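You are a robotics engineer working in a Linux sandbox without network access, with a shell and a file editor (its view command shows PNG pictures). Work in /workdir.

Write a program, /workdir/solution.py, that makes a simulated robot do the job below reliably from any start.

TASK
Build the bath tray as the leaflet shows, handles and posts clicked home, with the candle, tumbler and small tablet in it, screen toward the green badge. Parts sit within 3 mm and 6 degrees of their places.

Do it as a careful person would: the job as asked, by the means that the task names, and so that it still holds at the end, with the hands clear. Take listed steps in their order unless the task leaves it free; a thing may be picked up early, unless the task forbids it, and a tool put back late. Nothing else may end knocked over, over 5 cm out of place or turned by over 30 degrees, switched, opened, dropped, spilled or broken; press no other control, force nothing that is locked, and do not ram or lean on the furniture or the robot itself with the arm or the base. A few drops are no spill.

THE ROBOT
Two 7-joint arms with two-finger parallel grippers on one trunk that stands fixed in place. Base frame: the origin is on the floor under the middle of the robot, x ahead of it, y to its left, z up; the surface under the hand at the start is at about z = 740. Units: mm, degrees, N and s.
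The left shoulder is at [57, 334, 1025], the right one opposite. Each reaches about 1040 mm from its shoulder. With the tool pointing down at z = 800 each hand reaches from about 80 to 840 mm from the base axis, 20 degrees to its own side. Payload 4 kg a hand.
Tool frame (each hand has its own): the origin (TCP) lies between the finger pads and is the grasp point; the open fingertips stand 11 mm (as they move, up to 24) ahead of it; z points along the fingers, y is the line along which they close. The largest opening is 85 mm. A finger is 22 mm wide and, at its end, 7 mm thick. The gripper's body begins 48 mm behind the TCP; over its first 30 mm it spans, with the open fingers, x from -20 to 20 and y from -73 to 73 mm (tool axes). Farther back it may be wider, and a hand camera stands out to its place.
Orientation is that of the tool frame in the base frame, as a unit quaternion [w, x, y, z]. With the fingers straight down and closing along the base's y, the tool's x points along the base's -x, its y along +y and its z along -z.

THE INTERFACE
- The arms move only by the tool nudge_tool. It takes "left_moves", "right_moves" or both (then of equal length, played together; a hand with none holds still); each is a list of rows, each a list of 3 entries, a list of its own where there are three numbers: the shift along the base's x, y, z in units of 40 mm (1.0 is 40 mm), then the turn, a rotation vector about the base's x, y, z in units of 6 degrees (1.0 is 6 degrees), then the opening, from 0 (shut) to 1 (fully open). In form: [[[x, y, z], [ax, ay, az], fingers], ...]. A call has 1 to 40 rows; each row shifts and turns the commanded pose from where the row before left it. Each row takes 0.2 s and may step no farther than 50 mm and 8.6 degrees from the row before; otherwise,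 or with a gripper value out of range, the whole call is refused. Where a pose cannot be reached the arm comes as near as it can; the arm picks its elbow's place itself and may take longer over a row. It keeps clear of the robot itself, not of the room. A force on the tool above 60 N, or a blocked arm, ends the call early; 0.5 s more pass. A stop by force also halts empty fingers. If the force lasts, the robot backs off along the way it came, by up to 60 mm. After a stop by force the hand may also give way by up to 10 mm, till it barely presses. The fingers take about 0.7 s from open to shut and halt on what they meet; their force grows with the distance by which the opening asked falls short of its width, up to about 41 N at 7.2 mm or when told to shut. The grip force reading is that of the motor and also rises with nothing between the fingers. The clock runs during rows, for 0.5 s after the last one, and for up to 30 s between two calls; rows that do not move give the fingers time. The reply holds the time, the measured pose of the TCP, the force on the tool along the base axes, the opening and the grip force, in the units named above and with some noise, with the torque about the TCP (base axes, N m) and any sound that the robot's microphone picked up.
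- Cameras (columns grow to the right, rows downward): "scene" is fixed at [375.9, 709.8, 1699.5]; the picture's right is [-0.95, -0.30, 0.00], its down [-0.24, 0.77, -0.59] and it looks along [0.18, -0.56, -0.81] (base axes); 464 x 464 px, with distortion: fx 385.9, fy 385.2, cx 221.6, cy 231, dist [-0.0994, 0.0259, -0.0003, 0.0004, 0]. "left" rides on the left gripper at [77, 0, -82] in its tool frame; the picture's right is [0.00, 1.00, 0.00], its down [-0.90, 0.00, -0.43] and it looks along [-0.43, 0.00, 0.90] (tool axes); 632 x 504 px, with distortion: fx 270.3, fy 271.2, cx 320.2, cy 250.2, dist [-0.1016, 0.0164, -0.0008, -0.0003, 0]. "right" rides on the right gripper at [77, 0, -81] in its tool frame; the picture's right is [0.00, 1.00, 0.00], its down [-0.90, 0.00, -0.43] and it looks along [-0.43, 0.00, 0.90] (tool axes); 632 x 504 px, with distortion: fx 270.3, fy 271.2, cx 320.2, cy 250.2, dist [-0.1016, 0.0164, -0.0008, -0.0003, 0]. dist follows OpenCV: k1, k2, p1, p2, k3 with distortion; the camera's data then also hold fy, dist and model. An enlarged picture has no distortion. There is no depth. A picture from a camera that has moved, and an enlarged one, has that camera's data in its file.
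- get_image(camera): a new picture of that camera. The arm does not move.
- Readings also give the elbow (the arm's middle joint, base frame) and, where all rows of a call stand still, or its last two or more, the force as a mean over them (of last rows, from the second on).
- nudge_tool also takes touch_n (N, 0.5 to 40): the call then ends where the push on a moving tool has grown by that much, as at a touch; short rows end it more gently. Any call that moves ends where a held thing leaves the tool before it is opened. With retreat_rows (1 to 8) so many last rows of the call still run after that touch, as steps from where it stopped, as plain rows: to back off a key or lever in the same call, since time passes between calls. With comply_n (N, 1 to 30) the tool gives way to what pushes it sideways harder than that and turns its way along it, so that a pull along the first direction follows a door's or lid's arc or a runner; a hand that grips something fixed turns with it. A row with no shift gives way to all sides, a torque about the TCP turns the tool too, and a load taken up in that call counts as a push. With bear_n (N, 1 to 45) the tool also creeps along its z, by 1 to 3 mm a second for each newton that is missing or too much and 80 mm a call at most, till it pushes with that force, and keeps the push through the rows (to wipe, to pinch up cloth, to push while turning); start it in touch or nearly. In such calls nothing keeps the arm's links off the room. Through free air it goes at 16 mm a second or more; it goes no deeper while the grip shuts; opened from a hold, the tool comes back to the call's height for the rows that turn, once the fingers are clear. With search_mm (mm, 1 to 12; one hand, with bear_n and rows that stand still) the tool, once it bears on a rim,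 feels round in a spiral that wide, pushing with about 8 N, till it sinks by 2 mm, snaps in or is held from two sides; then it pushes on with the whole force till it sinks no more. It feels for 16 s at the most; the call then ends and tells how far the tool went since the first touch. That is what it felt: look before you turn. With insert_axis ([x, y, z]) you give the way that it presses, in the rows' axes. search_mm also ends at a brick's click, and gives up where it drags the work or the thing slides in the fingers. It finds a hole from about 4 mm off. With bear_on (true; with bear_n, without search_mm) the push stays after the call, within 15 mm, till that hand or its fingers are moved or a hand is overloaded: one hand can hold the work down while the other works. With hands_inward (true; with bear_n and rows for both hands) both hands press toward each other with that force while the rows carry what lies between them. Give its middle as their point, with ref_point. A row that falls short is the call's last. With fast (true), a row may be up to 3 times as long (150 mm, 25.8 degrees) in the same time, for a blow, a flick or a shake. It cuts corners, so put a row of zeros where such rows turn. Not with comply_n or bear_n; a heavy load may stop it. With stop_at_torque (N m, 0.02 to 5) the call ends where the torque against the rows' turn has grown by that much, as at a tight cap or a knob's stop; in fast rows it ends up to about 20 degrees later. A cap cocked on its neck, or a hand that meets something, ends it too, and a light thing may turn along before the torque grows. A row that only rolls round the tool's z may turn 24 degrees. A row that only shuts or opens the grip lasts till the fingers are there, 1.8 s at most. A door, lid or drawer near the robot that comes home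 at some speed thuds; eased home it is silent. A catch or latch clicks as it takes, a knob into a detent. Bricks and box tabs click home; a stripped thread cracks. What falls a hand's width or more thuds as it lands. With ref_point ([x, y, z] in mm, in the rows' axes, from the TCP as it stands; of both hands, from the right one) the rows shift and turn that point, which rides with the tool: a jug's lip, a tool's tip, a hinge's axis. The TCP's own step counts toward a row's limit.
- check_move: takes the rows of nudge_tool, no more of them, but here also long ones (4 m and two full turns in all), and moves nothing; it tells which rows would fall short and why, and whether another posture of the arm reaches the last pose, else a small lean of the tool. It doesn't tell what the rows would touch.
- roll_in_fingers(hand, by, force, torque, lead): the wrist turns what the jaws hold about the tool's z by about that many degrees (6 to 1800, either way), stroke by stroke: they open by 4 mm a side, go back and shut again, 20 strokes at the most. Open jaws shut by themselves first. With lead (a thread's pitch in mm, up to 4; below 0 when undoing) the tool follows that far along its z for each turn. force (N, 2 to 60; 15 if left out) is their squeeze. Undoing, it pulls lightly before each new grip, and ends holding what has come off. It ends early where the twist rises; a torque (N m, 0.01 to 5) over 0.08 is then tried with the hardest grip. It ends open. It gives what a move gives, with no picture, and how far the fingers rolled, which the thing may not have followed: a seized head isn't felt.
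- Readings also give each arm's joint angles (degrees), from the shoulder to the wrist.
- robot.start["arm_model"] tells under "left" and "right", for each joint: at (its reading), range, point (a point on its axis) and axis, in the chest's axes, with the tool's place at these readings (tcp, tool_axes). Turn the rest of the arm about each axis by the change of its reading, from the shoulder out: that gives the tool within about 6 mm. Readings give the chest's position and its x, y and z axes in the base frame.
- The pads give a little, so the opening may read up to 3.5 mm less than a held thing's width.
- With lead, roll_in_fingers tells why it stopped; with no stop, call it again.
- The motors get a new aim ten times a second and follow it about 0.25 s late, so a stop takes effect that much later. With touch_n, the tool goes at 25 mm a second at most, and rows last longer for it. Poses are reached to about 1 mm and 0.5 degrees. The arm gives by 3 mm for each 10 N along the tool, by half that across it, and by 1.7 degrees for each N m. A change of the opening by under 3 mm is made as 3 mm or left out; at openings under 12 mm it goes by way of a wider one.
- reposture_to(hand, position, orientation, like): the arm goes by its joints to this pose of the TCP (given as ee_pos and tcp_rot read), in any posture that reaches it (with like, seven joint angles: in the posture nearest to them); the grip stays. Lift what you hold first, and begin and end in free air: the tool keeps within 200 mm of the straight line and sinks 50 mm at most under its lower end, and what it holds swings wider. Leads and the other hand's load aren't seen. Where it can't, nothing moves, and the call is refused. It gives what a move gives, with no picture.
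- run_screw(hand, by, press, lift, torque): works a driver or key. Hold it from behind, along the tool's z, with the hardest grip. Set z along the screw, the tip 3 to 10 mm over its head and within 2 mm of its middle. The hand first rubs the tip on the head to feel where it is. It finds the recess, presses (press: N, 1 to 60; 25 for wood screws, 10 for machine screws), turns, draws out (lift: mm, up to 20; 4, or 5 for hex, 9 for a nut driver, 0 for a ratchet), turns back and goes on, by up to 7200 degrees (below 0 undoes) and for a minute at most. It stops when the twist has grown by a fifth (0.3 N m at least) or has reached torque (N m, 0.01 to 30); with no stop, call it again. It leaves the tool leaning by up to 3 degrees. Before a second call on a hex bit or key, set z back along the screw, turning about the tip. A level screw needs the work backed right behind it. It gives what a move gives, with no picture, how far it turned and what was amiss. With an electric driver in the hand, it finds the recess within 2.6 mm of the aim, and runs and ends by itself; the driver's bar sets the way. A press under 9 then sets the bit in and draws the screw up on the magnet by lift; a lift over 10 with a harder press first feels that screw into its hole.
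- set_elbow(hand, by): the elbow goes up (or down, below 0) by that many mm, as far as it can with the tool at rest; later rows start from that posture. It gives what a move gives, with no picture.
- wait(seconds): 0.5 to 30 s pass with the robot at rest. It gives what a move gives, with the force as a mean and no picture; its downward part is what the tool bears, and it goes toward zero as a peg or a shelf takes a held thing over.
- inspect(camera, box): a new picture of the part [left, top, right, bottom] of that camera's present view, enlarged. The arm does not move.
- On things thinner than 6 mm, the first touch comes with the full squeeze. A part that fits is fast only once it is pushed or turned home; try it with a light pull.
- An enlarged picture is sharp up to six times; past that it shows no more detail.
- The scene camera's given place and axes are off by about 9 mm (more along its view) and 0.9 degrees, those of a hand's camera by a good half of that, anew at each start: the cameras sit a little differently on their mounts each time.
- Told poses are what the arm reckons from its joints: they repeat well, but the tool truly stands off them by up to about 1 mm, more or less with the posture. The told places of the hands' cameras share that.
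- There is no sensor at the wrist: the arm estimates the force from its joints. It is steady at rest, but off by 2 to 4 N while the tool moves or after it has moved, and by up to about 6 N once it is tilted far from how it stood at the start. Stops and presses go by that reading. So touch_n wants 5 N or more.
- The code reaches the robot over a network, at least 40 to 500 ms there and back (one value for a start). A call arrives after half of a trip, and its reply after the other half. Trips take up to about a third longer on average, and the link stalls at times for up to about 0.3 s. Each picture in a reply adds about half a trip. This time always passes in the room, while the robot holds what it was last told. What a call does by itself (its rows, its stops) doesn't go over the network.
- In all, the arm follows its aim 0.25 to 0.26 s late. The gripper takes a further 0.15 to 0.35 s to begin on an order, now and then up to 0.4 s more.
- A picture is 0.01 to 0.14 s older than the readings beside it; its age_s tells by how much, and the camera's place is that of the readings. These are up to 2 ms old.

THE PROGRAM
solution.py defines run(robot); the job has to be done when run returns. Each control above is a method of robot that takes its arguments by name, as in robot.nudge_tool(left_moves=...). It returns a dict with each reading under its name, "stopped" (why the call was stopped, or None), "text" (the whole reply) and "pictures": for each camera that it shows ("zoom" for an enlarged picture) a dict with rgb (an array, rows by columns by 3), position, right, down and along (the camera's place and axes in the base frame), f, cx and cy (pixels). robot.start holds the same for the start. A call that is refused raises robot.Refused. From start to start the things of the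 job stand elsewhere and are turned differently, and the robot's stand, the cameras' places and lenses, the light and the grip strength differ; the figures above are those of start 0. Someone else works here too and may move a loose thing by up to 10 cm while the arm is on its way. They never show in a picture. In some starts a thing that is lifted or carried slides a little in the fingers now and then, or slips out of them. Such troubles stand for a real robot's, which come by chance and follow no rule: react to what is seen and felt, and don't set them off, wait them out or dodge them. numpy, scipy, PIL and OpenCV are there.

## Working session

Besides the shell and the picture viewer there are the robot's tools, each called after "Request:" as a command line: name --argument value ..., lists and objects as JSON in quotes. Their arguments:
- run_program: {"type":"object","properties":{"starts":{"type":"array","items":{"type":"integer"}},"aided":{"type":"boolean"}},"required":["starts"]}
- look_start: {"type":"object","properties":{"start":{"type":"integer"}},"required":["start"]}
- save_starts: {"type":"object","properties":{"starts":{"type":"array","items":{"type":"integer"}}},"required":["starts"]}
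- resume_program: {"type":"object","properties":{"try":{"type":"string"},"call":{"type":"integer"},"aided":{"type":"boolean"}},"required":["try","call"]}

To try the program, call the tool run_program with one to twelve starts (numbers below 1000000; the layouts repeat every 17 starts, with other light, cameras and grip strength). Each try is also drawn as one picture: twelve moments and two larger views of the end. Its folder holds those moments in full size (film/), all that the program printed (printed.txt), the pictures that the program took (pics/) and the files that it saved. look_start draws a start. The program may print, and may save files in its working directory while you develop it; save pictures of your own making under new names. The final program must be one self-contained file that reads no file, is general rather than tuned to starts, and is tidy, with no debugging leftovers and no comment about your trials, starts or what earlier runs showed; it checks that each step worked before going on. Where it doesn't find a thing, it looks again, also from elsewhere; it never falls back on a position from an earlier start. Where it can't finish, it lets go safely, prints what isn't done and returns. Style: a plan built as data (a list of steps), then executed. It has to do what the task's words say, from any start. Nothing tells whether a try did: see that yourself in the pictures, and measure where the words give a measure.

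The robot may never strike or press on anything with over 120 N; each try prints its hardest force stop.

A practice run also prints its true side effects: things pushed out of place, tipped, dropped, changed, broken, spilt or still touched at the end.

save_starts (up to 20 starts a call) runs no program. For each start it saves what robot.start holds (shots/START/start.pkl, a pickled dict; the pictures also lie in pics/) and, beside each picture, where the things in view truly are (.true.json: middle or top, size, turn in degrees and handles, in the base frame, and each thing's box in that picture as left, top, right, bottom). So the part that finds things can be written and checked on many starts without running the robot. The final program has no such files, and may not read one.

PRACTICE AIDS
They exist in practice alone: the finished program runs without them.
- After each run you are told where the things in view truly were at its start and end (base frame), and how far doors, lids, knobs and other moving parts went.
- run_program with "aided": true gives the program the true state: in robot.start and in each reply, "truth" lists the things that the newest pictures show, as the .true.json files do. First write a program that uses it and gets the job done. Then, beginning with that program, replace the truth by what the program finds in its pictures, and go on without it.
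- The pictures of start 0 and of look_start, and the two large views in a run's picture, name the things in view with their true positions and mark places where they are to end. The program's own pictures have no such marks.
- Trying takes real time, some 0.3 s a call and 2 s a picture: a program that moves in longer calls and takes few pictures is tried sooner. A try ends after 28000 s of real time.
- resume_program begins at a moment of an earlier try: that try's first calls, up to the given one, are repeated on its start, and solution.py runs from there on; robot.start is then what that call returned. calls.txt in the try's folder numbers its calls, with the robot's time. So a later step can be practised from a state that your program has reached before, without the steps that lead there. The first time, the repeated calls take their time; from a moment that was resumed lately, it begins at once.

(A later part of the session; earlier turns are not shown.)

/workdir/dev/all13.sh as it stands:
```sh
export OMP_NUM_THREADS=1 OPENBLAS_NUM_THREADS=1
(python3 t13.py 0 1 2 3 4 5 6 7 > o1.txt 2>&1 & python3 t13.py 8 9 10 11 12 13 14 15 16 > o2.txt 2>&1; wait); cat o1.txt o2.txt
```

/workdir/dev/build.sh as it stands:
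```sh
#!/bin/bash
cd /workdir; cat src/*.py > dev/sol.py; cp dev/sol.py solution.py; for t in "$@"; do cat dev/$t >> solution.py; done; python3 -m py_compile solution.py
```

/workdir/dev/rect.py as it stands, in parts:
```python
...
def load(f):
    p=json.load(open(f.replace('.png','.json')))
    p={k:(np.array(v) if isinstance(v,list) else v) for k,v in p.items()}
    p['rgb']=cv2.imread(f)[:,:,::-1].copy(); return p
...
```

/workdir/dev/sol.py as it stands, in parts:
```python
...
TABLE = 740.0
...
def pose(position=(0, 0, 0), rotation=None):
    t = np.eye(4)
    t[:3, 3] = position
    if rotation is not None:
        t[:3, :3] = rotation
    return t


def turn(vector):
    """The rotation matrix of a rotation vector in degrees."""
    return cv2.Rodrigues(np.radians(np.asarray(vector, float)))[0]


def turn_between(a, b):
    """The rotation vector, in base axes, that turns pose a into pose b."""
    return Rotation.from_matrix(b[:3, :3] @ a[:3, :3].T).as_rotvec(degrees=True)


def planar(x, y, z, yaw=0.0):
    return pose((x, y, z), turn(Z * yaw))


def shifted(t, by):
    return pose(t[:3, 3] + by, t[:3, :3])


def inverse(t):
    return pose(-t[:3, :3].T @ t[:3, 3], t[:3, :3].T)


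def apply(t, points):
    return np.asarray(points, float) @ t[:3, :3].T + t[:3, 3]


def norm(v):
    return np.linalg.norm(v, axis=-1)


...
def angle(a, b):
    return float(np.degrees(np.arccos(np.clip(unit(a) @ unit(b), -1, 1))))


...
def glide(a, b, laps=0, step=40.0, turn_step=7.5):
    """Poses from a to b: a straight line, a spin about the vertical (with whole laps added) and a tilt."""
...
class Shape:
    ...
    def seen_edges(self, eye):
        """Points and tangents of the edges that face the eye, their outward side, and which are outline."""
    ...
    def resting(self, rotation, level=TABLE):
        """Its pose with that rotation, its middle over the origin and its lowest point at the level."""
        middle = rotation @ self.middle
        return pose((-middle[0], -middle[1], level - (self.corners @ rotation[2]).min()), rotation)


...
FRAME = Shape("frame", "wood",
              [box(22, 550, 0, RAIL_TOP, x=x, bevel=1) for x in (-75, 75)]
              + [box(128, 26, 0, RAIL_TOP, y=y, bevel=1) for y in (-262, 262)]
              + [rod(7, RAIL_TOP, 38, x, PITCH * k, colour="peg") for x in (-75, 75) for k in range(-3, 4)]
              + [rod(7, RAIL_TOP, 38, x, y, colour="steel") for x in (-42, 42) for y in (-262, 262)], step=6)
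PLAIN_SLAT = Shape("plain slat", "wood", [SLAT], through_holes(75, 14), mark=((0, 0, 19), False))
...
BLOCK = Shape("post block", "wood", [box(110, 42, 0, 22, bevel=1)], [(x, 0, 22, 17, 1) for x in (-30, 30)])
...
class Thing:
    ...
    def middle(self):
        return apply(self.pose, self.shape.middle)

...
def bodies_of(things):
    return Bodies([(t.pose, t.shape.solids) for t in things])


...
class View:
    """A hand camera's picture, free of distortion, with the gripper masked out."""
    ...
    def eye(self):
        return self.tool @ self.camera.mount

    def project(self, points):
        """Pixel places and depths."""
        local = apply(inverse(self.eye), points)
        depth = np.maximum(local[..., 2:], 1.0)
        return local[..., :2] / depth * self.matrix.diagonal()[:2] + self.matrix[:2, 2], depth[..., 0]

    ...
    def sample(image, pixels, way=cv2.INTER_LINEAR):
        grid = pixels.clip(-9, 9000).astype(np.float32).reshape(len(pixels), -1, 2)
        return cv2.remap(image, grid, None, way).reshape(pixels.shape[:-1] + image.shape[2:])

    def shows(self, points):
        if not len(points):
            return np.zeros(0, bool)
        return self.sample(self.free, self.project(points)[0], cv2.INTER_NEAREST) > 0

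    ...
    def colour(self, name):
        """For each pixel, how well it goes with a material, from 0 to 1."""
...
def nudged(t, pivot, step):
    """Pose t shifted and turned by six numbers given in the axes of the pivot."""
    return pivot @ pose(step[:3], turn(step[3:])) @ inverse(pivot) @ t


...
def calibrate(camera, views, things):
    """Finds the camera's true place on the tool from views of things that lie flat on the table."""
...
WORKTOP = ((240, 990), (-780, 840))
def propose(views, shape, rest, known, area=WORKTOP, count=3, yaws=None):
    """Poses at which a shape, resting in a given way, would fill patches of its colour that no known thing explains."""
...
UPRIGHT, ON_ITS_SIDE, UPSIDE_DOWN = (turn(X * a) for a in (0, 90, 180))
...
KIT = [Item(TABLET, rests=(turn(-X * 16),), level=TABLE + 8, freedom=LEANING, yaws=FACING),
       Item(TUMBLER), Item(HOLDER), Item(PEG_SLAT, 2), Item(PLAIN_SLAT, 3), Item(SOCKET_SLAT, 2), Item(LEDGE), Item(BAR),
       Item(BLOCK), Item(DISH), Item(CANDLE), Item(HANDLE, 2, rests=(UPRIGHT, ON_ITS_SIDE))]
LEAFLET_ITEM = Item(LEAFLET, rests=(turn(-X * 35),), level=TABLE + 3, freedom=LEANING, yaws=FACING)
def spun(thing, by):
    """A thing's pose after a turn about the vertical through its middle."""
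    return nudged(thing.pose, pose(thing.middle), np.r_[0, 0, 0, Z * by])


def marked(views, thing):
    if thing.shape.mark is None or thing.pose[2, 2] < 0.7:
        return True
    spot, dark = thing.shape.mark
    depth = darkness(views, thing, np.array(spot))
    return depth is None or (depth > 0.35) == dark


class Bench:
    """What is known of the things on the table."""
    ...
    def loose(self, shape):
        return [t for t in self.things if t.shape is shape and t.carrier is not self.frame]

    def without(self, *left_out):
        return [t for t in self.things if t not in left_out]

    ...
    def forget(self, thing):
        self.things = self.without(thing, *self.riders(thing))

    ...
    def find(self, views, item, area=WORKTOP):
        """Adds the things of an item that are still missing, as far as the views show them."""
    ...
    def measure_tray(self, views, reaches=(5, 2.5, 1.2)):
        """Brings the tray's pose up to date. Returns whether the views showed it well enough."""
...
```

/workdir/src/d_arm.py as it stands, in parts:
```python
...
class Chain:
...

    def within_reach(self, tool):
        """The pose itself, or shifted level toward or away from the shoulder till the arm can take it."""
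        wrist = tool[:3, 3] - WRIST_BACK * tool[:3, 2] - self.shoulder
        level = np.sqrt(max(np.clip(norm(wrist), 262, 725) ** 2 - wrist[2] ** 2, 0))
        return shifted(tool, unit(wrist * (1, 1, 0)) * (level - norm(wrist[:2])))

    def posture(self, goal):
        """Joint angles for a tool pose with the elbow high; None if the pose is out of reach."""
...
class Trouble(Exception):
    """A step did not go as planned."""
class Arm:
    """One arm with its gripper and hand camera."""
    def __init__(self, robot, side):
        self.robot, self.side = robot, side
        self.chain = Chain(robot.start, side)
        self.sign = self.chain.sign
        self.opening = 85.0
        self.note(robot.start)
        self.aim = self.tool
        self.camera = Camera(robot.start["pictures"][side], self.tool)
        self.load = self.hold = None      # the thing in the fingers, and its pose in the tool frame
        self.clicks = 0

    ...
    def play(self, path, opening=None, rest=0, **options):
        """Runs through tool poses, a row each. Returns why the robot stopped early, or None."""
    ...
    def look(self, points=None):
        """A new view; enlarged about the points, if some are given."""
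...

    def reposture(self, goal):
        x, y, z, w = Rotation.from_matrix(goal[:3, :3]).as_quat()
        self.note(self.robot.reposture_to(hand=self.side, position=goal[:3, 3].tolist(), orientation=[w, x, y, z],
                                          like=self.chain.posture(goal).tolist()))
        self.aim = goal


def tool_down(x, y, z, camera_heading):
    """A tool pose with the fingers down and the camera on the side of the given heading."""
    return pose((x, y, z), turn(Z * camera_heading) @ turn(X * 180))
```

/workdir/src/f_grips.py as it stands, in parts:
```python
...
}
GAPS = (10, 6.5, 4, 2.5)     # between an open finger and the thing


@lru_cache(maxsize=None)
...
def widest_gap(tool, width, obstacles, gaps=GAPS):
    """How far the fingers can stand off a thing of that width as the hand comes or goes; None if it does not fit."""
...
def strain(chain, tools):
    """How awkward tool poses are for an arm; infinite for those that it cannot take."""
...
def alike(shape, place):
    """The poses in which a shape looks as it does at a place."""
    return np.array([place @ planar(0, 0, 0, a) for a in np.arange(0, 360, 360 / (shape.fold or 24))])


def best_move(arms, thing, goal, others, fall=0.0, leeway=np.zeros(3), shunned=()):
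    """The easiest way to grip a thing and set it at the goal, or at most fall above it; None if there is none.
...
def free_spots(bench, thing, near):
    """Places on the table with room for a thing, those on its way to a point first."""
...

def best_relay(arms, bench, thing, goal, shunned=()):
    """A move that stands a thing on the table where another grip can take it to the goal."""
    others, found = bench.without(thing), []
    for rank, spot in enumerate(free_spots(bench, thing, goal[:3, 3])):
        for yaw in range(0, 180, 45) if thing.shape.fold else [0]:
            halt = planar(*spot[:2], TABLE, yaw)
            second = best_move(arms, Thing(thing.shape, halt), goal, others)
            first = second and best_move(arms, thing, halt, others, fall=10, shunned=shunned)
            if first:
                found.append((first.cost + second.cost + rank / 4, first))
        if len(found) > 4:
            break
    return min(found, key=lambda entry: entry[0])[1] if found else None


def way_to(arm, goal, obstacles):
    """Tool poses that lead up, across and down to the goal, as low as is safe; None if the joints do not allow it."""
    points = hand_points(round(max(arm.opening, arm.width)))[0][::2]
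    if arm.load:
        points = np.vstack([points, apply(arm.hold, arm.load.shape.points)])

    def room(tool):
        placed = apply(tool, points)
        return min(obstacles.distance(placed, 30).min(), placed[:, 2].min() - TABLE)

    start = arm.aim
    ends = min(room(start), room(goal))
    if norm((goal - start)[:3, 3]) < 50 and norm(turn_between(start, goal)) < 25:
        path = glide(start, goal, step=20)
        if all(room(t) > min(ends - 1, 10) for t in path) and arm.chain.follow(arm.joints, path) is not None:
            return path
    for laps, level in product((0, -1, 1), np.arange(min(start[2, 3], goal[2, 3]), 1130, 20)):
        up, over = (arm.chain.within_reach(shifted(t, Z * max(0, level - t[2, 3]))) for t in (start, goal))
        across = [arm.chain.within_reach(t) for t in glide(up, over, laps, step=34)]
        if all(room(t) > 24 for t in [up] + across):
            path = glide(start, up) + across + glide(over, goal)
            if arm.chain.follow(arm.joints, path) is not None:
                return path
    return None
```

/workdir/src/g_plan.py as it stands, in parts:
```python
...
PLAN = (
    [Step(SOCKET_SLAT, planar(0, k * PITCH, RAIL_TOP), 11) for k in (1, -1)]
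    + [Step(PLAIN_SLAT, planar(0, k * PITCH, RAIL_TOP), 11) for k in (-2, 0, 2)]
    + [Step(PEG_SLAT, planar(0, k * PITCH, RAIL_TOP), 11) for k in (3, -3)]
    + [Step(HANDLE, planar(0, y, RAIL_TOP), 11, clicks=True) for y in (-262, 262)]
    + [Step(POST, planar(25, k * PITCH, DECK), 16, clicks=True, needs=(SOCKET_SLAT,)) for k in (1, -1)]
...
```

```bash
cd /workdir && python3 - <<'E'
p='/workdir/src/f_grips.py'; s=open(p).read()
old=s[s.index('def best_relay'):s.index('def way_to')]
new='''def best_relay(arms, bench, thing, goal, shunned=()):
    """A move that sets a thing on the table where a new grip takes it to the goal, or at least stands it up."""
    others = bench.without(thing)
    for rest in (UPRIGHT, ON_ITS_SIDE):
        found = []
        for rank, spot in enumerate(free_spots(bench, thing, goal[:3, 3])[:12]):
            for yaw in range(0, 360, 45) if rest is ON_ITS_SIDE or thing.shape.fold else [0]:
                halt = planar(*spot[:2], 0, yaw) @ thing.shape.resting(rest)
                onward = goal if rest is UPRIGHT else planar(*spot[:2], TABLE, yaw)
                second = best_move(arms, Thing(thing.shape, halt), onward, others, fall=LONGEST_FALL * (onward is not goal))
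                first = second and best_move(arms, thing, halt, others, fall=LONGEST_FALL, shunned=shunned)
                if first:
                    found.append((first.cost + second.cost + rank / 4, first))
            if len(found) > 6:
                break
        if found:
            return min(found, key=lambda entry: entry[0])[1]
    return None


'''
s=s.replace(old,new).replace('''between an open finger and the thing
''','''between an open finger and the thing
LONGEST_FALL = 10.0          # where the fingers reach below a thing that is set down
''')
open(p,'w').write(s)
E
cat > src/h_build.py <<'E'
# ---------------------------------------------------------------- doing it

HIGH = 1040.0
SURVEY = ((540, 500, 90), (600, 500, 0), (540, 500, -90), (540, 150, -90), (600, 150, 0), (540, 150, 90))
IN_FINGERS = (6, 1, 6, 1.5, 6, 1.5)     # how far a held thing may be off its grip, along and about the tool's axes
LOOSELY = (6, 6, 6, 4, 4, 4)


def offset(shape, actual, wanted):
    """How far (mm) and by what angle a pose is off the one wanted."""
    distance = norm(apply(actual, shape.middle) - apply(wanted, shape.middle))
    if not shape.fold:
        return distance, angle(actual[:3, 2], wanted[:3, 2])
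    return distance, min(norm(turn_between(actual, t)) for t in alike(shape, wanted))


class Builder:
    """Carries out the steps of the plan with whichever arm suits, while the other waits aside."""

    def __init__(self, robot):
        self.robot = robot
        self.arms = [Arm(robot, side) for side in ("left", "right")]
        self.bench = None

    # moving

    def park(self, arm):
        aside = tool_down(480, arm.sign * 500, HIGH, 0)
        if norm((arm.aim - aside)[:3, 3]) > 5:
            self.travel(arm, aside, alone=False)

    def travel(self, arm, goal, opening=None, alone=True):
        """Takes a hand through free air to a pose."""
        if alone:
            self.park(self.arms[arm is self.arms[0]])
        obstacles = bodies_of(self.bench.without(arm.load) if self.bench else [])
        path = way_to(arm, goal, obstacles)
        if path is None:
            up, over = (arm.chain.within_reach(shifted(t, Z * max(0, HIGH + 40 - t[2, 3]))) for t in (arm.aim, goal))
            self.go(arm, glide(arm.aim, up))
            arm.reposture(over)
            path = way_to(arm, goal, obstacles)
        if path is None:
            raise Trouble("the arm finds no way there")
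        if self.go(arm, path, opening, rest=1):
            raise Trouble("the arm was stopped on its way")

    def go(self, arm, path, opening=None, **options):
        """Plays a path and makes sure that the load is still in the fingers. Returns why the arm stopped early."""
        stop = arm.play(path, opening, **options)
        if arm.load and arm.width < arm.opening + 1.0:
            thing, arm.load = arm.load, None
            thing.pose = arm.tool @ arm.hold
            self.lose(thing)
            raise Trouble("it slipped out of the fingers")
        return stop

    def settle(self, arm, goal):
        """Brings the tool to a nearby pose more closely than a single move does."""
        self.go(arm, glide(arm.aim, goal, step=15), rest=1)
        for _ in range(3):
            miss, twist = (goal - arm.tool)[:3, 3], turn_between(arm.tool, goal)
            if norm(miss[:2]) < 0.35 and norm(twist) < 0.25:
                return
            self.go(arm, [nudged(arm.aim, pose(arm.aim[:3, 3]), 0.8 * np.r_[miss.clip(-2, 2), twist.clip(-1, 1)])], rest=1)

    # finding things

    def survey(self):
        """Looks over the table, measures where the cameras sit on the hands, and finds the frame and the parts."""
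        pictures = []
        for arm in self.arms:
            arm.reposture(tool_down(540, arm.sign * 500, HIGH, arm.sign * 90))
        for arm in self.arms:
            for x, y, camera in SURVEY:
                self.travel(arm, arm.chain.within_reach(tool_down(x, arm.sign * y, HIGH, arm.sign * camera)), 85, alone=False)
                pictures.append((self.robot.get_image(camera=arm.side)["pictures"][arm.side], arm.camera, arm.width))
            self.park(arm)
        views = [View(*picture) for picture in pictures]
        frames = [Thing(FRAME, t) for t in propose(views, FRAME, FRAME.resting(UPRIGHT), [], count=1)]
        if not frames:
            raise Trouble("the frame is not to be seen")
        slats = propose(views, PLAIN_SLAT, PLAIN_SLAT.resting(UPRIGHT), frames, count=5)
        for arm in self.arms:
            calibrate(arm.camera, [v for v in views if v.camera is arm.camera], frames + [Thing(PLAIN_SLAT, t) for t in slats])
        views = [View(*picture) for picture in pictures]
        bench = Bench(frames[0])
        if not bench.measure_tray(views):
            raise Trouble("the frame is not to be seen")
        bench.find(views, LEAFLET_ITEM, ((bench.frame.middle[0] + 200, 1150), WORKTOP[1]))
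        for item in KIT:
            bench.find(views, item)
        self.bench = bench
        self.face_badge()

    def face_badge(self):
        """Turns the frame's model so that its x points away from the green badge."""
        frame = self.bench.frame
        for by in (0, 180) if frame.pose[0, 0] > 0 else (180, 180):
            frame.pose = spun(frame, by)
            side = apply(frame.pose, list(product([-86], range(-12, 13, 3), range(10, 19, 2))))
            arm = self.look_from(apply(frame.pose, (-190, 0, 290)), side.mean(0))
            view = arm.look(side)
            if view.sample(view.colour("green"), view.project(side)[0]).mean() > 0.25:
                return
        raise Trouble("the badge is not to be seen")

    def look_from(self, eye, target, arms=None):
        """Takes a hand's camera about to a point, with a target in its view. Returns the arm."""
        choices = []
        for arm, camera in product(arms or self.arms, range(0, 360, 15)):
            tool = tool_down(0, 0, 0, camera)
            wanted = shifted(tool, eye - (tool @ arm.camera.mount)[:3, 3])
            tool = arm.chain.within_reach(wanted, spare=15)
            seen = apply(inverse(tool), target) - arm.camera.mount[:3, 3]
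            aside = abs(np.degrees(np.arctan2(-seen[0], seen[2])) - 12) / 12 + abs(np.degrees(np.arctan2(seen[1], seen[2]))) / 40
            choices.append((strain(arm.chain, tool) + norm((tool - wanted)[:3, 3]) / 25 + aside
                            + norm((tool - arm.aim)[:3, 3]) / 500 + norm(turn_between(arm.aim, tool)) / 300, arm, tool))
        _, arm, tool = min(choices, key=lambda choice: choice[0])
        self.travel(arm, tool, 85)
        return arm

    def lose(self, thing):
        self.last_seen = thing.middle
        self.bench.forget(thing)

    def search(self, shape):
        """Looks for missing things of a shape: about where one was last seen, then all over the table."""
        raise Trouble("it is not to be seen")

    # handling

    def choose(self, step, shunned):
        """The next move for a step, and whether it ends at the step's place."""
        bench = self.bench
        if not bench.loose(step.shape):
            self.search(step.shape)
        goal = bench.frame.pose @ step.place
        parts = sorted(bench.loose(step.shape), key=lambda t: t.middle @ bench.frame.pose[:3, 1])
        rank = sum(s.shape is step.shape and not s.part and s.place[1, 3] < step.place[1, 3] for s in PLAN)
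        parts.insert(0, parts.pop(min(rank, len(parts) - 1)))
        top = 2 * step.shape.middle
        leeway = apply(bench.frame.pose @ step.final, top) - apply(goal, top)
        for part in parts:
            move = best_move(self.arms, part, goal, bench.without(part), leeway=leeway, shunned=shunned)
            if move:
                return move, True
            move = best_relay(self.arms, bench, part, goal, shunned)
            if move:
                return move, False
        raise Trouble("no grip suits it as it lies")

    def confirm(self, arm, thing):
        """Looks whether a thing still is where it was seen, and brings its pose up to date."""
        views = [arm.look()]
        bench = self.bench
        if thing.carrier and thing.carrier.shape is BLOCK:
            block = fit(views, thing.carrier, bench.things)
            if block.support < 0.4:
                self.lose(thing.carrier)
                raise Trouble("it is no longer where it was")
            bench.move(thing.carrier, block.pose)
            views.append(arm.look(thing.points))
        result = fit(views, thing, bench.things, (3, 1.5, 1.2) if thing.carrier else (12, 3, 1.5, 1.2), (20, 20, 1, 0.5, 0.5, 10))
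        if result.support < 0.35 or not marked(views, Thing(thing.shape, result.pose)):
            self.lose(thing)
            raise Trouble("it is no longer where it was")
        shift = (apply(result.pose, thing.shape.middle) - thing.middle) * (1, 1, 0)
        thing.pose = shifted(spun(thing, turn_between(thing.pose, result.pose)[2]), shift)

    def pick(self, move):
        arm, thing, site = move.arm, move.thing, move.site
        self.travel(arm, arm.chain.within_reach(move.grasp()[0] @ pose(-Z * 50)), site.width + 2 * move.gap)
        self.confirm(arm, thing)
        entry, grasp = move.grasp()
        self.go(arm, glide(arm.aim, arm.chain.within_reach(entry @ pose(-Z * 36))))
        if self.go(arm, glide(arm.aim, entry, step=5), touch_n=10):
            self.go(arm, glide(arm.aim, arm.aim @ pose(-Z * 40)))
            raise Trouble("the fingers met something on their way to it")
        if norm((grasp - entry)[:3, 3]) > 5:
            self.go(arm, glide(entry, grasp, step=5), site.width + 10)
        self.go(arm, [grasp], site.width - site.squeeze, rest=4)
        if not max(site.width - 4.5, arm.opening + 1.0) < arm.width < site.width + 2.5:
            self.let_go(arm, site.width + 2 * move.gap)
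            raise Trouble("the fingers did not close on it")
        arm.load, arm.hold, thing.carrier = thing, inverse(arm.tool) @ thing.pose @ move.tip, None
        self.go(arm, glide(arm.aim, arm.chain.within_reach(shifted(arm.aim, Z * 24)), step=8))

    def let_go(self, arm, opening=None):
        """Opens the fingers as far as there is room and draws the hand back."""
        if arm.load:
            arm.load.pose = arm.tool @ arm.hold
        if opening is None:
            gap = widest_gap(shifted(arm.tool, Z * 1.5), arm.width + 1, bodies_of(self.bench.without(arm.load)), GAPS[1:])
            opening = arm.width + 2 + 2 * (gap or GAPS[-1])
        arm.load = None
        self.go(arm, [], opening, rest=2)
        self.go(arm, glide(arm.aim, arm.aim @ pose(-Z * 20), step=10)
                + [arm.chain.within_reach(arm.aim @ pose(-Z * 50))], rest=1)

    def measure_load(self, arm, views, reaches=(10, 3, 1.5, 1.2)):
        """Finds how the load lies in the fingers."""
        thing, tool = arm.load, views[0].tool
        thing.pose = tool @ arm.hold
        result = fit(views, thing, [], reaches, IN_FINGERS, tool @ pose(Z * 12))
        if result.support < 0.3:
            raise Trouble("it cannot be made out in the fingers")
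        thing.pose, arm.hold = result.pose, inverse(tool) @ result.pose

    def set_down(self, move):
        """Sets the load on the table."""
        arm, thing = move.arm, move.thing
        self.travel(arm, shifted(move.goal, Z * 30) @ inverse(arm.hold))
        self.measure_load(arm, [arm.look()])
        end = move.goal @ inverse(arm.hold)
        self.go(arm, glide(arm.aim, shifted(end, Z * 10), step=10))
        if self.go(arm, glide(arm.aim, shifted(end, -Z * 2), step=2), touch_n=6):
            self.go(arm, [shifted(arm.tool, Z * 0.5)])
        self.let_go(arm)
        thing.pose = planar(*thing.middle[:2], 0) @ thing.shape.resting(move.goal[:3, :3])

    def insert(self, move, step):
        """Lines the load up with its place, by sight, and lowers it till it is seated."""
        arm, thing, bench = move.arm, move.thing, self.bench
        place = inverse(bench.frame.pose) @ move.goal

        def above(height):
            return shifted(bench.frame.pose @ place, Z * height) @ inverse(arm.hold)

        def measure(close):
            views = [arm.look()]
            if close and not thing.shape.fold:
                views.append(arm.look(apply(arm.tool @ arm.hold, 1.5 * thing.shape.corners - 0.7 * thing.shape.middle)))
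            self.measure_load(arm, views)
            if not bench.measure_tray(views):
                raise Trouble("the tray cannot be made out")
            return (thing.pose - bench.frame.pose @ place)[2, 3]

        self.travel(arm, above(step.sink + 22))
        measure(False)
        for attempt in range(3):
            self.go(arm, glide(arm.aim, above(step.sink + 4), step=10), rest=1)
            measure(True)
            self.settle(arm, above(step.sink + 3))
            self.go(arm, glide(arm.aim, shifted(arm.aim, -Z * (step.sink + 6)), step=1.5), touch_n=6)
            if step.clicks:
                self.go(arm, [], rest=8, bear_n=30)
                arm.aim = arm.tool
            if measure(False) < 2.5:
                break
        else:
            self.go(arm, glide(arm.aim, above(step.sink + 22), step=10))
            raise Trouble("it does not go into its seat")
        self.go(arm, [shifted(arm.aim, Z * ((arm.tool - arm.aim)[2, 3] + 0.3))])
        if step.lean:
            self.lean_back(arm, step)
        else:
            self.let_go(arm)
        thing.pose, thing.carrier, step.part = bench.frame.pose @ step.final, bench.frame, thing

    def lean_back(self, arm, step):
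        """Lets the upright load sink back between the loosened fingers till it leans on its rest."""
        tray, top = self.bench.frame.pose, 2 * step.shape.middle
        arm.load = None
        self.go(arm, [], 22, rest=2)
        self.go(arm, [shifted(arm.aim, (tray @ step.place)[:3, :3] @ (turn(-X * lean) @ top - top) * 0.92)
                      for lean in np.linspace(0, step.lean, 14)])
        self.let_go(arm, 50)

    def check(self, arm, step):
        """Looks at a placed part. Returns how far and by what angle it is off its place."""
        views = [arm.look()]
        self.bench.measure_tray(views)
        result = fit(views, step.part, self.bench.things, (8, 3, 1.5, 1.2), LOOSELY)
        return offset(step.shape, result.pose, self.bench.frame.pose @ step.final)

    def carry_out(self, step):
        shunned = []
        for _ in range(3):
            move, final = self.choose(step, shunned)
            self.pick(move)
            if final:
                self.insert(move, step)
                return self.check(move.arm, step)
            self.set_down(move)


def run(robot):
    builder = Builder(robot)
    builder.survey()
    for step in PLAN:
        builder.carry_out(step)
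    for arm in builder.arms:
        builder.park(arm)
E
python3 - <<'E'
p='/workdir/src/d_arm.py'; s=open(p).read()
s=s.replace('def within_reach(self, tool):','def within_reach(self, tool, spare=0.0):').replace('np.clip(norm(wrist), 262, 725)','np.clip(norm(wrist), 262 + spare, 725 - spare)')
s=s.replace('''    def reposture(self, goal):
''','''    def reposture(self, goal):
        joints = self.chain.posture(goal)
        if joints is None:
            raise Trouble("the arm has no posture for that pose")
''').replace('like=self.chain.posture(goal).tolist()','like=joints.tolist()')
open(p,'w').write(s)
E
cat > dev/t_log.py <<'E'


# ---- dev logging
import pickle, time, traceback, re as _re
_F=open('log.txt','w'); _S={'t':0,'n':0,'pic':0,'k':0}; _REC=[]
def log(*a): print(f"[{_S['n']} {_S['t']:.0f}]",*a,file=_F,flush=True)
def _r(v,n=1): return np.round(np.asarray(v,float),n).tolist()
class _Robot:
    def __init__(s,r):
        s.r=r; s.start=r.start; s.Refused=r.Refused; s.f=open('rec.pkl','wb'); s.rec('start',{},r.start)
    def rec(s,name,kw,rep):
        d=dict(rep); d['pictures']={k:{a:b for a,b in p.items() if a!='rgb'} for k,p in (rep.get('pictures') or {}).items()}
        pickle.dump((name,kw,d),s.f); s.f.flush()
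    def __getattr__(s,name):
        def call(**kw):
            _S['n']+=1
            try: rep=getattr(s.r,name)(**kw)
            except s.Refused as e: log('REFUSED',name,e); s.rec(name,kw,{'refused':str(e)}); raise
            s.rec(name,kw,rep); _S['t']=rep.get('t') or _S['t']
            if name not in('get_image','inspect'):
                h=kw.get('hand') or ('left' if 'left_moves' in kw else 'right')
                ex=[l for l in rep['text'].split('\n') if l and not l.startswith(('left_','right_','chest','t:')) and 'allow a turn' not in l]
                o={k:v for k,v in kw.items() if 'moves' not in k and k not in('orientation','like','position','hand')}
                log('  .',h[0],name[:3],len(kw.get(h+'_moves',[])),o or '',_r(rep[h+'_ee_pos']),'F',_r(rep[h+'_force'],0),'w',rep[h+'_width'],rep['stopped'] or '',' '.join(ex)[:300])
            return rep
        return call
def _draw(view,things):
    im=view.rgb[:,:,::-1].astype(np.uint8).copy(); eye=view.eye[:3,3]
    for t in things:
        at,out,ol=t.shape.seen_edges(apply(inverse(t.pose),eye)); at=apply(t.pose,at); k=view.shows(at)
        for (x,y),o in zip(view.project(at[k])[0].round().astype(int),ol[k]): im[y:y+2,x:x+2]=(0,0,255) if o else (0,255,0)
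    return im
_fit=fit
def fit(views,thing,others,*a,**k):
    f=_fit(views,thing,others,*a,**k); who=traceback.extract_stack(limit=2)[0].name
    if len(views)<=3 and who not in('find','add','<listcomp>','settle_on'):
        d=apply(f.pose,thing.shape.middle)-thing.middle
        log('  fit',who,thing.shape.name,f'sup {f.support:.2f} n {f.count} dbt {f.doubt:.2f} d',_r(d),'r',_r(turn_between(thing.pose,f.pose)),'at',_r(f.pose[:3,3]))
        if thing.shape is not FRAME or f.support<0.5:
            cv2.imwrite(f"f{_S['n']:03d}_{thing.shape.name.split()[-1]}.jpg",np.hstack([cv2.resize(_draw(v,[Thing(thing.shape,f.pose)]),(712,584)) for v in views]))
    return f
def _wrap(cls,name,before=None,after=None):
    old=getattr(cls,name)
    def new(self,*a,**k):
        if before: log(name.upper(),before(self,*a,**k))
        try: r=old(self,*a,**k)
        except Trouble as e:
            if not getattr(e,'seen',0): log('TROUBLE',name,e); e.seen=1
            raise
        if after: log(name.upper(),'->',after(self,r))
        return r
    setattr(cls,name,new)
_wrap(Builder,'survey',None,lambda s,r:[(t.shape.name,*_r(t.middle,0)) for t in s.bench.things])
_wrap(Builder,'carry_out',lambda s,st:str(st))
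_wrap(Builder,'pick',lambda s,m:f"{m.arm.side} {m.thing.shape.name} at {_r(m.thing.middle,0)} site {m.site.point} tilt {angle(m.grasp()[1][:3,2],-Z):.0f} tip {angle(m.tip[:3,2],Z):.0f} gap {m.gap} cost {m.cost:.1f} to {_r(m.goal[:3,3],0)}")
for _n in('insert','set_down','search','press'):
    if hasattr(Builder,_n): _wrap(Builder,_n,lambda *a,**k:'')
_wrap(Builder,'choose'); _wrap(Builder,'check',None,lambda s,r:_r(r))
_run=run
def run(robot):
    try: _run(robot if hasattr(robot,'replay') else _Robot(robot))
    except Exception: log(traceback.format_exc()); print('EXC',traceback.format_exc()[-200:])
    log('END')
E
dev/build.sh t_log.py
```

```text
(no output)
```

Request:
run_program --starts '[68,75]'

```text
start 68: the program ran to its end; ended at 157 s after 62 calls; force stops 0; side effects: bc slat2 is still touched; picture: runs/011_start68/film.png
truly, at the start (base frame, mm): bath tray frame middle [535.0, 12.0, 759.0], turned -91.0 degrees; peg slat middle [482.0, 459.0, 751.0], turned 179.0 degrees; plain slat middle [482.0, -386.0, 747.0], turned -1.0 degrees; socket slat middle [569.0, 496.0, 755.0], turned -163.0 degrees; plain slat middle [374.0, 366.0, 747.0], turned -166.0 degrees; socket slat middle [545.0, -399.0, 755.0], turned 0.0 degrees; plain slat middle [754.0, 316.0, 747.0], turned 40.0 degrees; peg slat middle [389.0, -444.0, 751.0], turned -17.0 degrees; back bar middle [702.0, -391.0, 747.0], turned 110.0 degrees; grooved ledge middle [602.0, -407.0, 750.0], turned -86.0 degrees; votive dish middle [382.0, 61.0, 753.0], turned -21.0 degrees; tumbler holder middle [380.0, -57.0, 754.0], turned -132.0 degrees; votive candle middle [694.0, 487.0, 763.0], turned -7.0 degrees; tumbler middle [781.0, 167.0, 784.0], turned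 50.0 degrees; small tablet middle [728.0, -178.0, 814.0], turned -76.0 degrees; tray handle middle [361.0, 189.0, 751.0], turned -137.0 degrees
truly, at the end (base frame, mm): bath tray frame middle [535.0, 12.0, 759.0], turned -91.0 degrees; peg slat middle [482.0, 459.0, 751.0], turned 179.0 degrees; plain slat middle [482.0, -386.0, 747.0], turned -1.0 degrees; socket slat middle [537.0, 80.0, 817.0], turned -91.0 degrees; plain slat middle [374.0, 366.0, 747.0], turned -166.0 degrees; socket slat middle [545.0, -399.0, 755.0], turned 0.0 degrees; plain slat middle [754.0, 316.0, 747.0], turned 40.0 degrees; peg slat middle [389.0, -444.0, 751.0], turned -17.0 degrees; back bar middle [702.0, -391.0, 747.0], turned 110.0 degrees; grooved ledge middle [602.0, -407.0, 750.0], turned -86.0 degrees; votive dish middle [382.0, 61.0, 753.0], turned -21.0 degrees; tumbler holder middle [380.0, -57.0, 754.0], turned -132.0 degrees; tumbler middle [781.0, 167.0, 784.0], turned 50.0 degrees; small tablet middle [728.0, -178.0, 814.0], turned -76.0 degrees; tray handle middle [361.0, 189.0, 751.0], turned -137.0 degrees; rest post middle [720.0, 46.0, 794.0], turned -103.0 degrees
EXC w
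    try: r=old(self,*a,**k)
           ~~~^^^^^^^^^^^^^
  File "solution.py", line 1461, in insert
    raise Trouble("it does not go into its seat")
<run_path>.Trouble: it does not go into its seat

start 75: the program ran to its end; ended at 149 s after 63 calls; force stops 0; side effects: bc slat2 is still touched; picture: runs/011_start75/film.png
truly, at the start (base frame, mm): bath tray frame middle [506.0, -9.0, 759.0], turned -93.0 degrees; peg slat middle [421.0, 421.0, 751.0], turned 1.0 degrees; plain slat middle [423.0, -395.0, 747.0], turned 7.0 degrees; socket slat middle [520.0, 377.0, 755.0], turned -3.0 degrees; plain slat middle [342.0, 396.0, 747.0], turned 1.0 degrees; socket slat middle [503.0, -404.0, 755.0], turned -4.0 degrees; plain slat middle [674.0, 490.0, 747.0], turned 32.0 degrees; peg slat middle [318.0, -384.0, 751.0], turned -8.0 degrees; back bar middle [637.0, -434.0, 747.0], turned 103.0 degrees; grooved ledge middle [565.0, -405.0, 750.0], turned -90.0 degrees; votive dish middle [327.0, 82.0, 753.0], turned 154.0 degrees; tumbler holder middle [347.0, -26.0, 754.0], turned 46.0 degrees; votive candle middle [710.0, 77.0, 763.0], turned -80.0 degrees; tumbler middle [712.0, 308.0, 784.0], turned 176.0 degrees; small tablet middle [716.0, -119.0, 814.0], turned -84.0 degrees; tray handle middle [339.0, 225.0, 751.0], turned -43.0 degrees
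truly, at the end (base frame, mm): bath tray frame middle [506.0, -9.0, 759.0], turned -93.0 degrees; peg slat middle [421.0, 421.0, 751.0], turned 1.0 degrees; plain slat middle [423.0, -395.0, 747.0], turned 7.0 degrees; socket slat middle [512.0, 58.0, 817.0], turned -93.0 degrees; plain slat middle [342.0, 396.0, 747.0], turned 1.0 degrees; socket slat middle [503.0, -404.0, 755.0], turned -4.0 degrees; plain slat middle [674.0, 490.0, 747.0], turned 32.0 degrees; peg slat middle [318.0, -384.0, 751.0], turned -8.0 degrees; back bar middle [637.0, -434.0, 747.0], turned 103.0 degrees; grooved ledge middle [565.0, -405.0, 750.0], turned -90.0 degrees; votive dish middle [327.0, 82.0, 753.0], turned 154.0 degrees; tumbler holder middle [347.0, -26.0, 754.0], turned 46.0 degrees; votive candle middle [710.0, 77.0, 763.0], turned -80.0 degrees; tumbler middle [712.0, 308.0, 784.0], turned 176.0 degrees; small tablet middle [716.0, -119.0, 814.0], turned -84.0 degrees; tray handle middle [339.0, 225.0, 751.0], turned -43.0 degrees
EXC w
    try: r=old(self,*a,**k)
           ~~~^^^^^^^^^^^^^
  File "solution.py", line 1461, in insert
    raise Trouble("it does not go into its seat")
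<run_path>.Trouble: it does not go into its seat
```

```bash
cd /workdir; tail -n +16 runs/011_start68/log.txt | head -48 | cut -c1-330; ls runs/011_start68 | tr '\n' ' '
```

```text
[0 0]   fit measure_load socket slat sup 0.87 n 180 dbt 0.41 d [0.0, 0.0, -0.0] r [-0.1, 0.0, 0.0] at [536.2, 82.2, 783.2]
[0 0]   fit measure_tray frame sup 0.82 n 292 dbt 0.35 d [0.1, 0.2, 0.2] r [0.0, -0.0, 0.0] at [535.1, 13.5, 740.5]
[0 0]   fit measure_load socket slat sup 0.86 n 179 dbt 0.40 d [0.0, -0.0, 0.0] r [0.1, 0.1, 0.0] at [535.9, 81.8, 778.8]
[0 0]   fit measure_tray frame sup 0.78 n 270 dbt 0.36 d [-0.1, -0.3, 0.1] r [0.0, -0.0, -0.0] at [535.0, 13.2, 740.5]
[0 0] TROUBLE insert it does not go into its seat
[0 0] Traceback (most recent call last):
  File "solution.py", line 1563, in run
    try: _run(robot if hasattr(robot,'replay') else _Robot(robot))
         ~~~~^^^^^^^^^^^^^^^^^^^^^^^^^^^^^^^^^^^^^^^^^^^^^^^^^^^^^
  File "solution.py", line 1500, in run
    builder.carry_out(step)
    ~~~~~~~~~~~~~~~~~^^^^^^
  File "solution.py", line 1548, in new
    try: r=old(self,*a,**k)
           ~~~^^^^^^^^^^^^^
  File "solution.py", line 1491, in carry_out
    self.insert(move, step)
    ~~~~~~~~~~~^^^^^^^^^^^^
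  File "solution.py", line 1548, in new
    try: r=old(self,*a,**k)
           ~~~^^^^^^^^^^^^^
  File "solution.py", line 1461, in insert
    raise Trouble("it does not go into its seat")
<run_path>.Trouble: it does not go into its seat

[0 0] END
calls.txt f000_slat.jpg film film.png log.txt pics printed.txt solution.py 
```

```bash
cd /workdir && sed -i "s/hasattr(robot,'replay')/type(robot).__name__=='Replay'/" dev/t_log.py; head -16 runs/011_start68/log.txt | tail -15| cut -c1-200; tail -22 runs/011_start68/calls.txt | cut -c1-200 | head -12
```

```text
[0 0] CARRY_OUT socket slat (left)
[0 0] PICK left socket slat at [569.0, 497.0, 755.0] site (0, 0, 7.0) tilt 0 tip 0 gap 10 cost 0.2 to [536.0, 79.0, 768.0]
[0 0]   fit confirm socket slat sup 0.89 n 206 dbt 0.41 d [-0.6, 0.1, 0.1] r [0.1, 0.1, -0.1] at [568.5, 497.2, 740.1]
[0 0] INSERT 
[0 0]   fit measure_load socket slat sup 0.85 n 178 dbt 0.40 d [0.6, -1.2, -0.2] r [-0.1, 0.4, -0.2] at [535.7, 80.4, 800.4]
[0 0]   fit measure_tray frame sup 0.78 n 410 dbt 0.36 d [0.0, 0.3, 0.4] r [-0.0, 0.0, -0.0] at [535.0, 13.1, 740.5]
[0 0]   fit measure_load socket slat sup 0.86 n 178 dbt 0.40 d [-0.1, 0.0, -0.1] r [-0.1, -0.1, 0.0] at [535.0, 82.1, 782.8]
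[0 0]   fit measure_tray frame sup 0.79 n 292 dbt 0.36 d [0.1, 0.2, -0.1] r [0.0, -0.0, 0.0] at [535.1, 13.2, 740.3]
[0 0]   fit measure_load socket slat sup 0.87 n 179 dbt 0.42 d [0.2, -0.0, 0.1] r [-0.2, 0.2, 0.1] at [536.3, 81.8, 778.9]
[0 0]   fit measure_tray frame sup 0.80 n 271 dbt 0.36 d [-0.1, 0.1, 0.2] r [-0.0, -0.0, -0.0] at [535.0, 13.3, 740.6]
[0 0]   fit measure_load socket slat sup 0.89 n 179 dbt 0.43 d [-0.1, 0.0, -0.1] r [0.0, -0.0, -0.0] at [536.1, 81.8, 783.5]
[0 0]   fit measure_tray frame sup 0.79 n 297 dbt 0.33 d [-0.1, 0.0, -0.1] r [0.0, -0.0, 0.0] at [534.8, 13.4, 740.4]
[0 0]   fit measure_load socket slat sup 0.85 n 179 dbt 0.41 d [0.0, 0.0, -0.0] r [-0.1, -0.0, 0.0] at [535.8, 81.1, 778.2]
[0 0]   fit measure_tray frame sup 0.82 n 270 dbt 0.37 d [0.2, -0.1, -0.1] r [-0.0, -0.0, -0.0] at [535.0, 13.3, 740.3]
[0 0]   fit measure_load socket slat sup 0.87 n 180 dbt 0.41 d [0.0, 0.0, -0.0] r [-0.1, 0.0, 0.0] at [536.2, 82.2, 783.2]
41 132.4 s nudge_tool
42 133.6 s nudge_tool
43 134.8 s nudge_tool
44 136.1 s nudge_tool
45 138.0 s nudge_tool
46 138.4 s get_image
47 139.8 s nudge_tool
48 140.1 s get_image
49 141.6 s nudge_tool
50 142.9 s nudge_tool
51 144.1 s nudge_tool
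52 145.9 s nudge_tool
```

View /workdir/runs/011_start68/f000_slat.jpg

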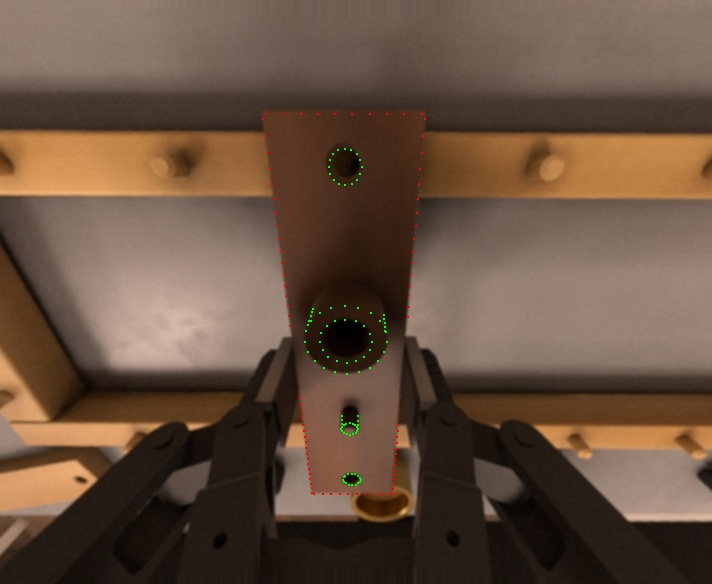

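```bash
cd /workdir && dev/build.sh t_log.py
```

```text
(no output)
```

Request:
run_program --starts '[68]'

```text
start 68: the program ran to its end; ended at 157 s after 61 calls; force stops 0; side effects: bc slat2 is still touched; picture: runs/012_start68/film.png
truly, at the start (base frame, mm): bath tray frame middle [535.0, 12.0, 759.0], turned -91.0 degrees; peg slat middle [482.0, 459.0, 751.0], turned 179.0 degrees; plain slat middle [482.0, -386.0, 747.0], turned -1.0 degrees; socket slat middle [569.0, 496.0, 755.0], turned -163.0 degrees; plain slat middle [374.0, 366.0, 747.0], turned -166.0 degrees; socket slat middle [545.0, -399.0, 755.0], turned 0.0 degrees; plain slat middle [754.0, 316.0, 747.0], turned 40.0 degrees; peg slat middle [389.0, -444.0, 751.0], turned -17.0 degrees; back bar middle [702.0, -391.0, 747.0], turned 110.0 degrees; grooved ledge middle [602.0, -407.0, 750.0], turned -86.0 degrees; votive dish middle [382.0, 61.0, 753.0], turned -21.0 degrees; tumbler holder middle [380.0, -57.0, 754.0], turned -132.0 degrees; votive candle middle [694.0, 487.0, 763.0], turned -7.0 degrees; tumbler middle [781.0, 167.0, 784.0], turned 50.0 degrees; small tablet middle [728.0, -178.0, 814.0], turned -76.0 degrees; tray handle middle [361.0, 189.0, 751.0], turned -137.0 degrees
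truly, at the end (base frame, mm): bath tray frame middle [535.0, 12.0, 759.0], turned -91.0 degrees; peg slat middle [482.0, 459.0, 751.0], turned 179.0 degrees; plain slat middle [482.0, -386.0, 747.0], turned -1.0 degrees; socket slat middle [537.0, 82.0, 817.0], turned -91.0 degrees; plain slat middle [374.0, 366.0, 747.0], turned -166.0 degrees; socket slat middle [545.0, -399.0, 755.0], turned 0.0 degrees; plain slat middle [754.0, 316.0, 747.0], turned 40.0 degrees; peg slat middle [389.0, -444.0, 751.0], turned -17.0 degrees; back bar middle [702.0, -391.0, 747.0], turned 110.0 degrees; grooved ledge middle [602.0, -407.0, 750.0], turned -86.0 degrees; votive dish middle [382.0, 61.0, 753.0], turned -21.0 degrees; tumbler holder middle [380.0, -57.0, 754.0], turned -132.0 degrees; tumbler middle [781.0, 167.0, 784.0], turned 50.0 degrees; small tablet middle [728.0, -178.0, 814.0], turned -76.0 degrees; tray handle middle [361.0, 189.0, 751.0], turned -137.0 degrees; rest post middle [720.0, 46.0, 794.0], turned -103.0 degrees
EXC w
    try: r=old(self,*a,**k)
           ~~~^^^^^^^^^^^^^
  File "solution.py", line 1461, in insert
    raise Trouble("it does not go into its seat")
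<run_path>.Trouble: it does not go into its seat
```

```bash
cd /workdir && grep -v "fit \|SURVEY" runs/012_start68/log.txt | head -42 | cut -c1-260
```

```text
[1 12]   . l rep 0  [540.2, 499.4, 1040.0] F [-0.0, -1.0, -0.0] w 85.2  
[2 24]   . r rep 0  [539.7, -499.9, 1040.4] F [0.0, -1.0, 4.0] w 85.2  
[3 25]   . l nud 2  [540.2, 499.3, 1039.9] F [-1.0, -0.0, 0.0] w 85.2  
[5 29]   . l nud 15  [600.3, 500.2, 1039.9] F [-1.0, -1.0, -1.0] w 85.2  
[7 34]   . l nud 15  [540.2, 500.1, 1040.5] F [-1.0, -0.0, -1.0] w 85.2  
[9 38]   . l nud 14  [539.8, 150.2, 1039.6] F [-1.0, -1.0, -1.0] w 85.2  
[11 42]   . l nud 15  [599.8, 150.3, 1040.3] F [-1.0, -1.0, -0.0] w 85.2  
[13 46]   . l nud 15  [540.0, 150.4, 1039.9] F [0.0, -1.0, -1.0] w 85.2  
[15 50]   . l nud 15  [480.1, 501.1, 1039.9] F [-0.0, -1.0, -0.0] w 85.2  
[16 52]   . r nud 2  [540.0, -499.8, 1040.2] F [1.0, -2.0, 2.0] w 85.2  
[18 56]   . r nud 15  [599.9, -500.2, 1039.7] F [-1.0, -1.0, 2.0] w 85.2  
[20 60]   . r nud 15  [540.0, -500.1, 1040.2] F [1.0, -1.0, -0.0] w 85.2  
[22 64]   . r nud 14  [539.5, -150.2, 1040.2] F [-0.0, -1.0, 1.0] w 85.2  
[24 69]   . r nud 15  [599.9, -150.4, 1040.0] F [-1.0, -0.0, 2.0] w 85.2  
[26 73]   . r nud 15  [540.2, -149.9, 1039.8] F [2.0, 0.0, 2.0] w 85.2  
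[28 78]   . r nud 15  [480.1, -501.0, 1039.7] F [1.0, 0.0, -0.0] w 85.2  
[29 112]   . l nud 20  [390.0, 78.8, 953.5] F [-1.0, 1.0, -1.0] w 85.2  
[30 112] CARRY_OUT socket slat (left)
[30 112] PICK left socket slat at [569.0, 497.0, 755.0] site (0, 0, 7.0) tilt 0 tip 0 gap 10 cost 0.2 to [536.0, 79.0, 768.0]
[31 118]   . l nud 18  [569.8, 497.5, 813.6] F [-1.0, -3.0, 0.0] w 64.4  
[33 119]   . l nud 1  [569.7, 498.0, 799.8] F [-1.0, -1.0, 2.0] w 64.4  
[34 122]   . l nud 8 {'touch_n': 10} [569.5, 497.5, 763.9] F [-0.0, -1.0, 1.0] w 64.4  
[35 124]   . l nud 5  [569.3, 497.6, 763.9] F [-1.0, -1.0, 2.0] w 44.0  
[36 126]   . l nud 3  [569.6, 497.7, 788.3] F [-0.0, -1.0, -3.0] w 44.0  
[36 126] INSERT 
[37 130]   . l nud 16  [536.6, 80.6, 824.2] F [-1.0, -0.0, -1.0] w 44.0  
[39 132]   . l nud 3  [536.4, 80.9, 806.9] F [-1.0, -1.0, 0.0] w 44.0  
[41 134]   . l nud 2  [536.9, 81.8, 806.1] F [-2.0, -1.0, 0.0] w 44.0  
[42 135]   . l nud 2  [535.3, 81.5, 807.0] F [-1.0, -1.0, -1.0] w 44.0  
[43 136]   . l nud 2  [535.4, 81.4, 806.5] F [0.0, 0.0, -1.0] w 44.0  
[44 137]   . l nud 2  [534.6, 80.6, 806.1] F [-0.0, -0.0, 0.0] w 44.0  
[45 140]   . l nud 12 {'touch_n': 6} [534.1, 79.1, 801.0] F [-2.0, -2.0, 2.0] w 44.0 stopped in row 8 (left hand): the force on the tool changed by as much as was asked; the commanded pose now lies on the row's line, as far along as the tool got stopped in row
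[47 141]   . l nud 2  [535.8, 83.4, 807.3] F [-0.0, -1.0, -2.0] w 44.0  
[49 143]   . l nud 2  [535.5, 83.1, 806.2] F [0.0, -0.0, -0.0] w 44.0  
[50 144]   . l nud 2  [535.3, 80.9, 807.0] F [0.0, -0.0, -2.0] w 44.0  
[51 146]   . l nud 12 {'touch_n': 6} [535.6, 80.5, 802.7] F [-1.0, -1.0, 0.0] w 44.0 stopped in row 6 (left hand): the force on the tool changed by as much as was asked; the commanded pose now lies on the row's line, as far along as the tool got stopped in row
[53 148]   . l nud 2  [534.9, 81.5, 807.9] F [1.0, -2.0, -2.0] w 44.0  
[55 150]   . l nud 2  [534.8, 81.3, 806.2] F [-1.0, -1.0, -1.0] w 44.0  
[56 151]   . l nud 2  [535.1, 81.2, 807.4] F [-1.0, -2.0, -1.0] w 44.0  
[57 152]   . l nud 2  [534.4, 80.4, 806.9] F [-1.0, -2.0, 0.0] w 44.0  
[58 153]   . l nud 2  [535.4, 81.0, 806.2] F [0.0, -0.0, -1.0] w 44.0  
[59 155]   . l nud 12 {'touch_n': 6} [535.8, 80.6, 802.8] F [-0.0, -1.0, 0.0] w 44.0 stopped in row 5 (left hand): the force on the tool changed by as much as was asked; the commanded pose now lies on the row's line, as far along as the tool got stopped in row
```

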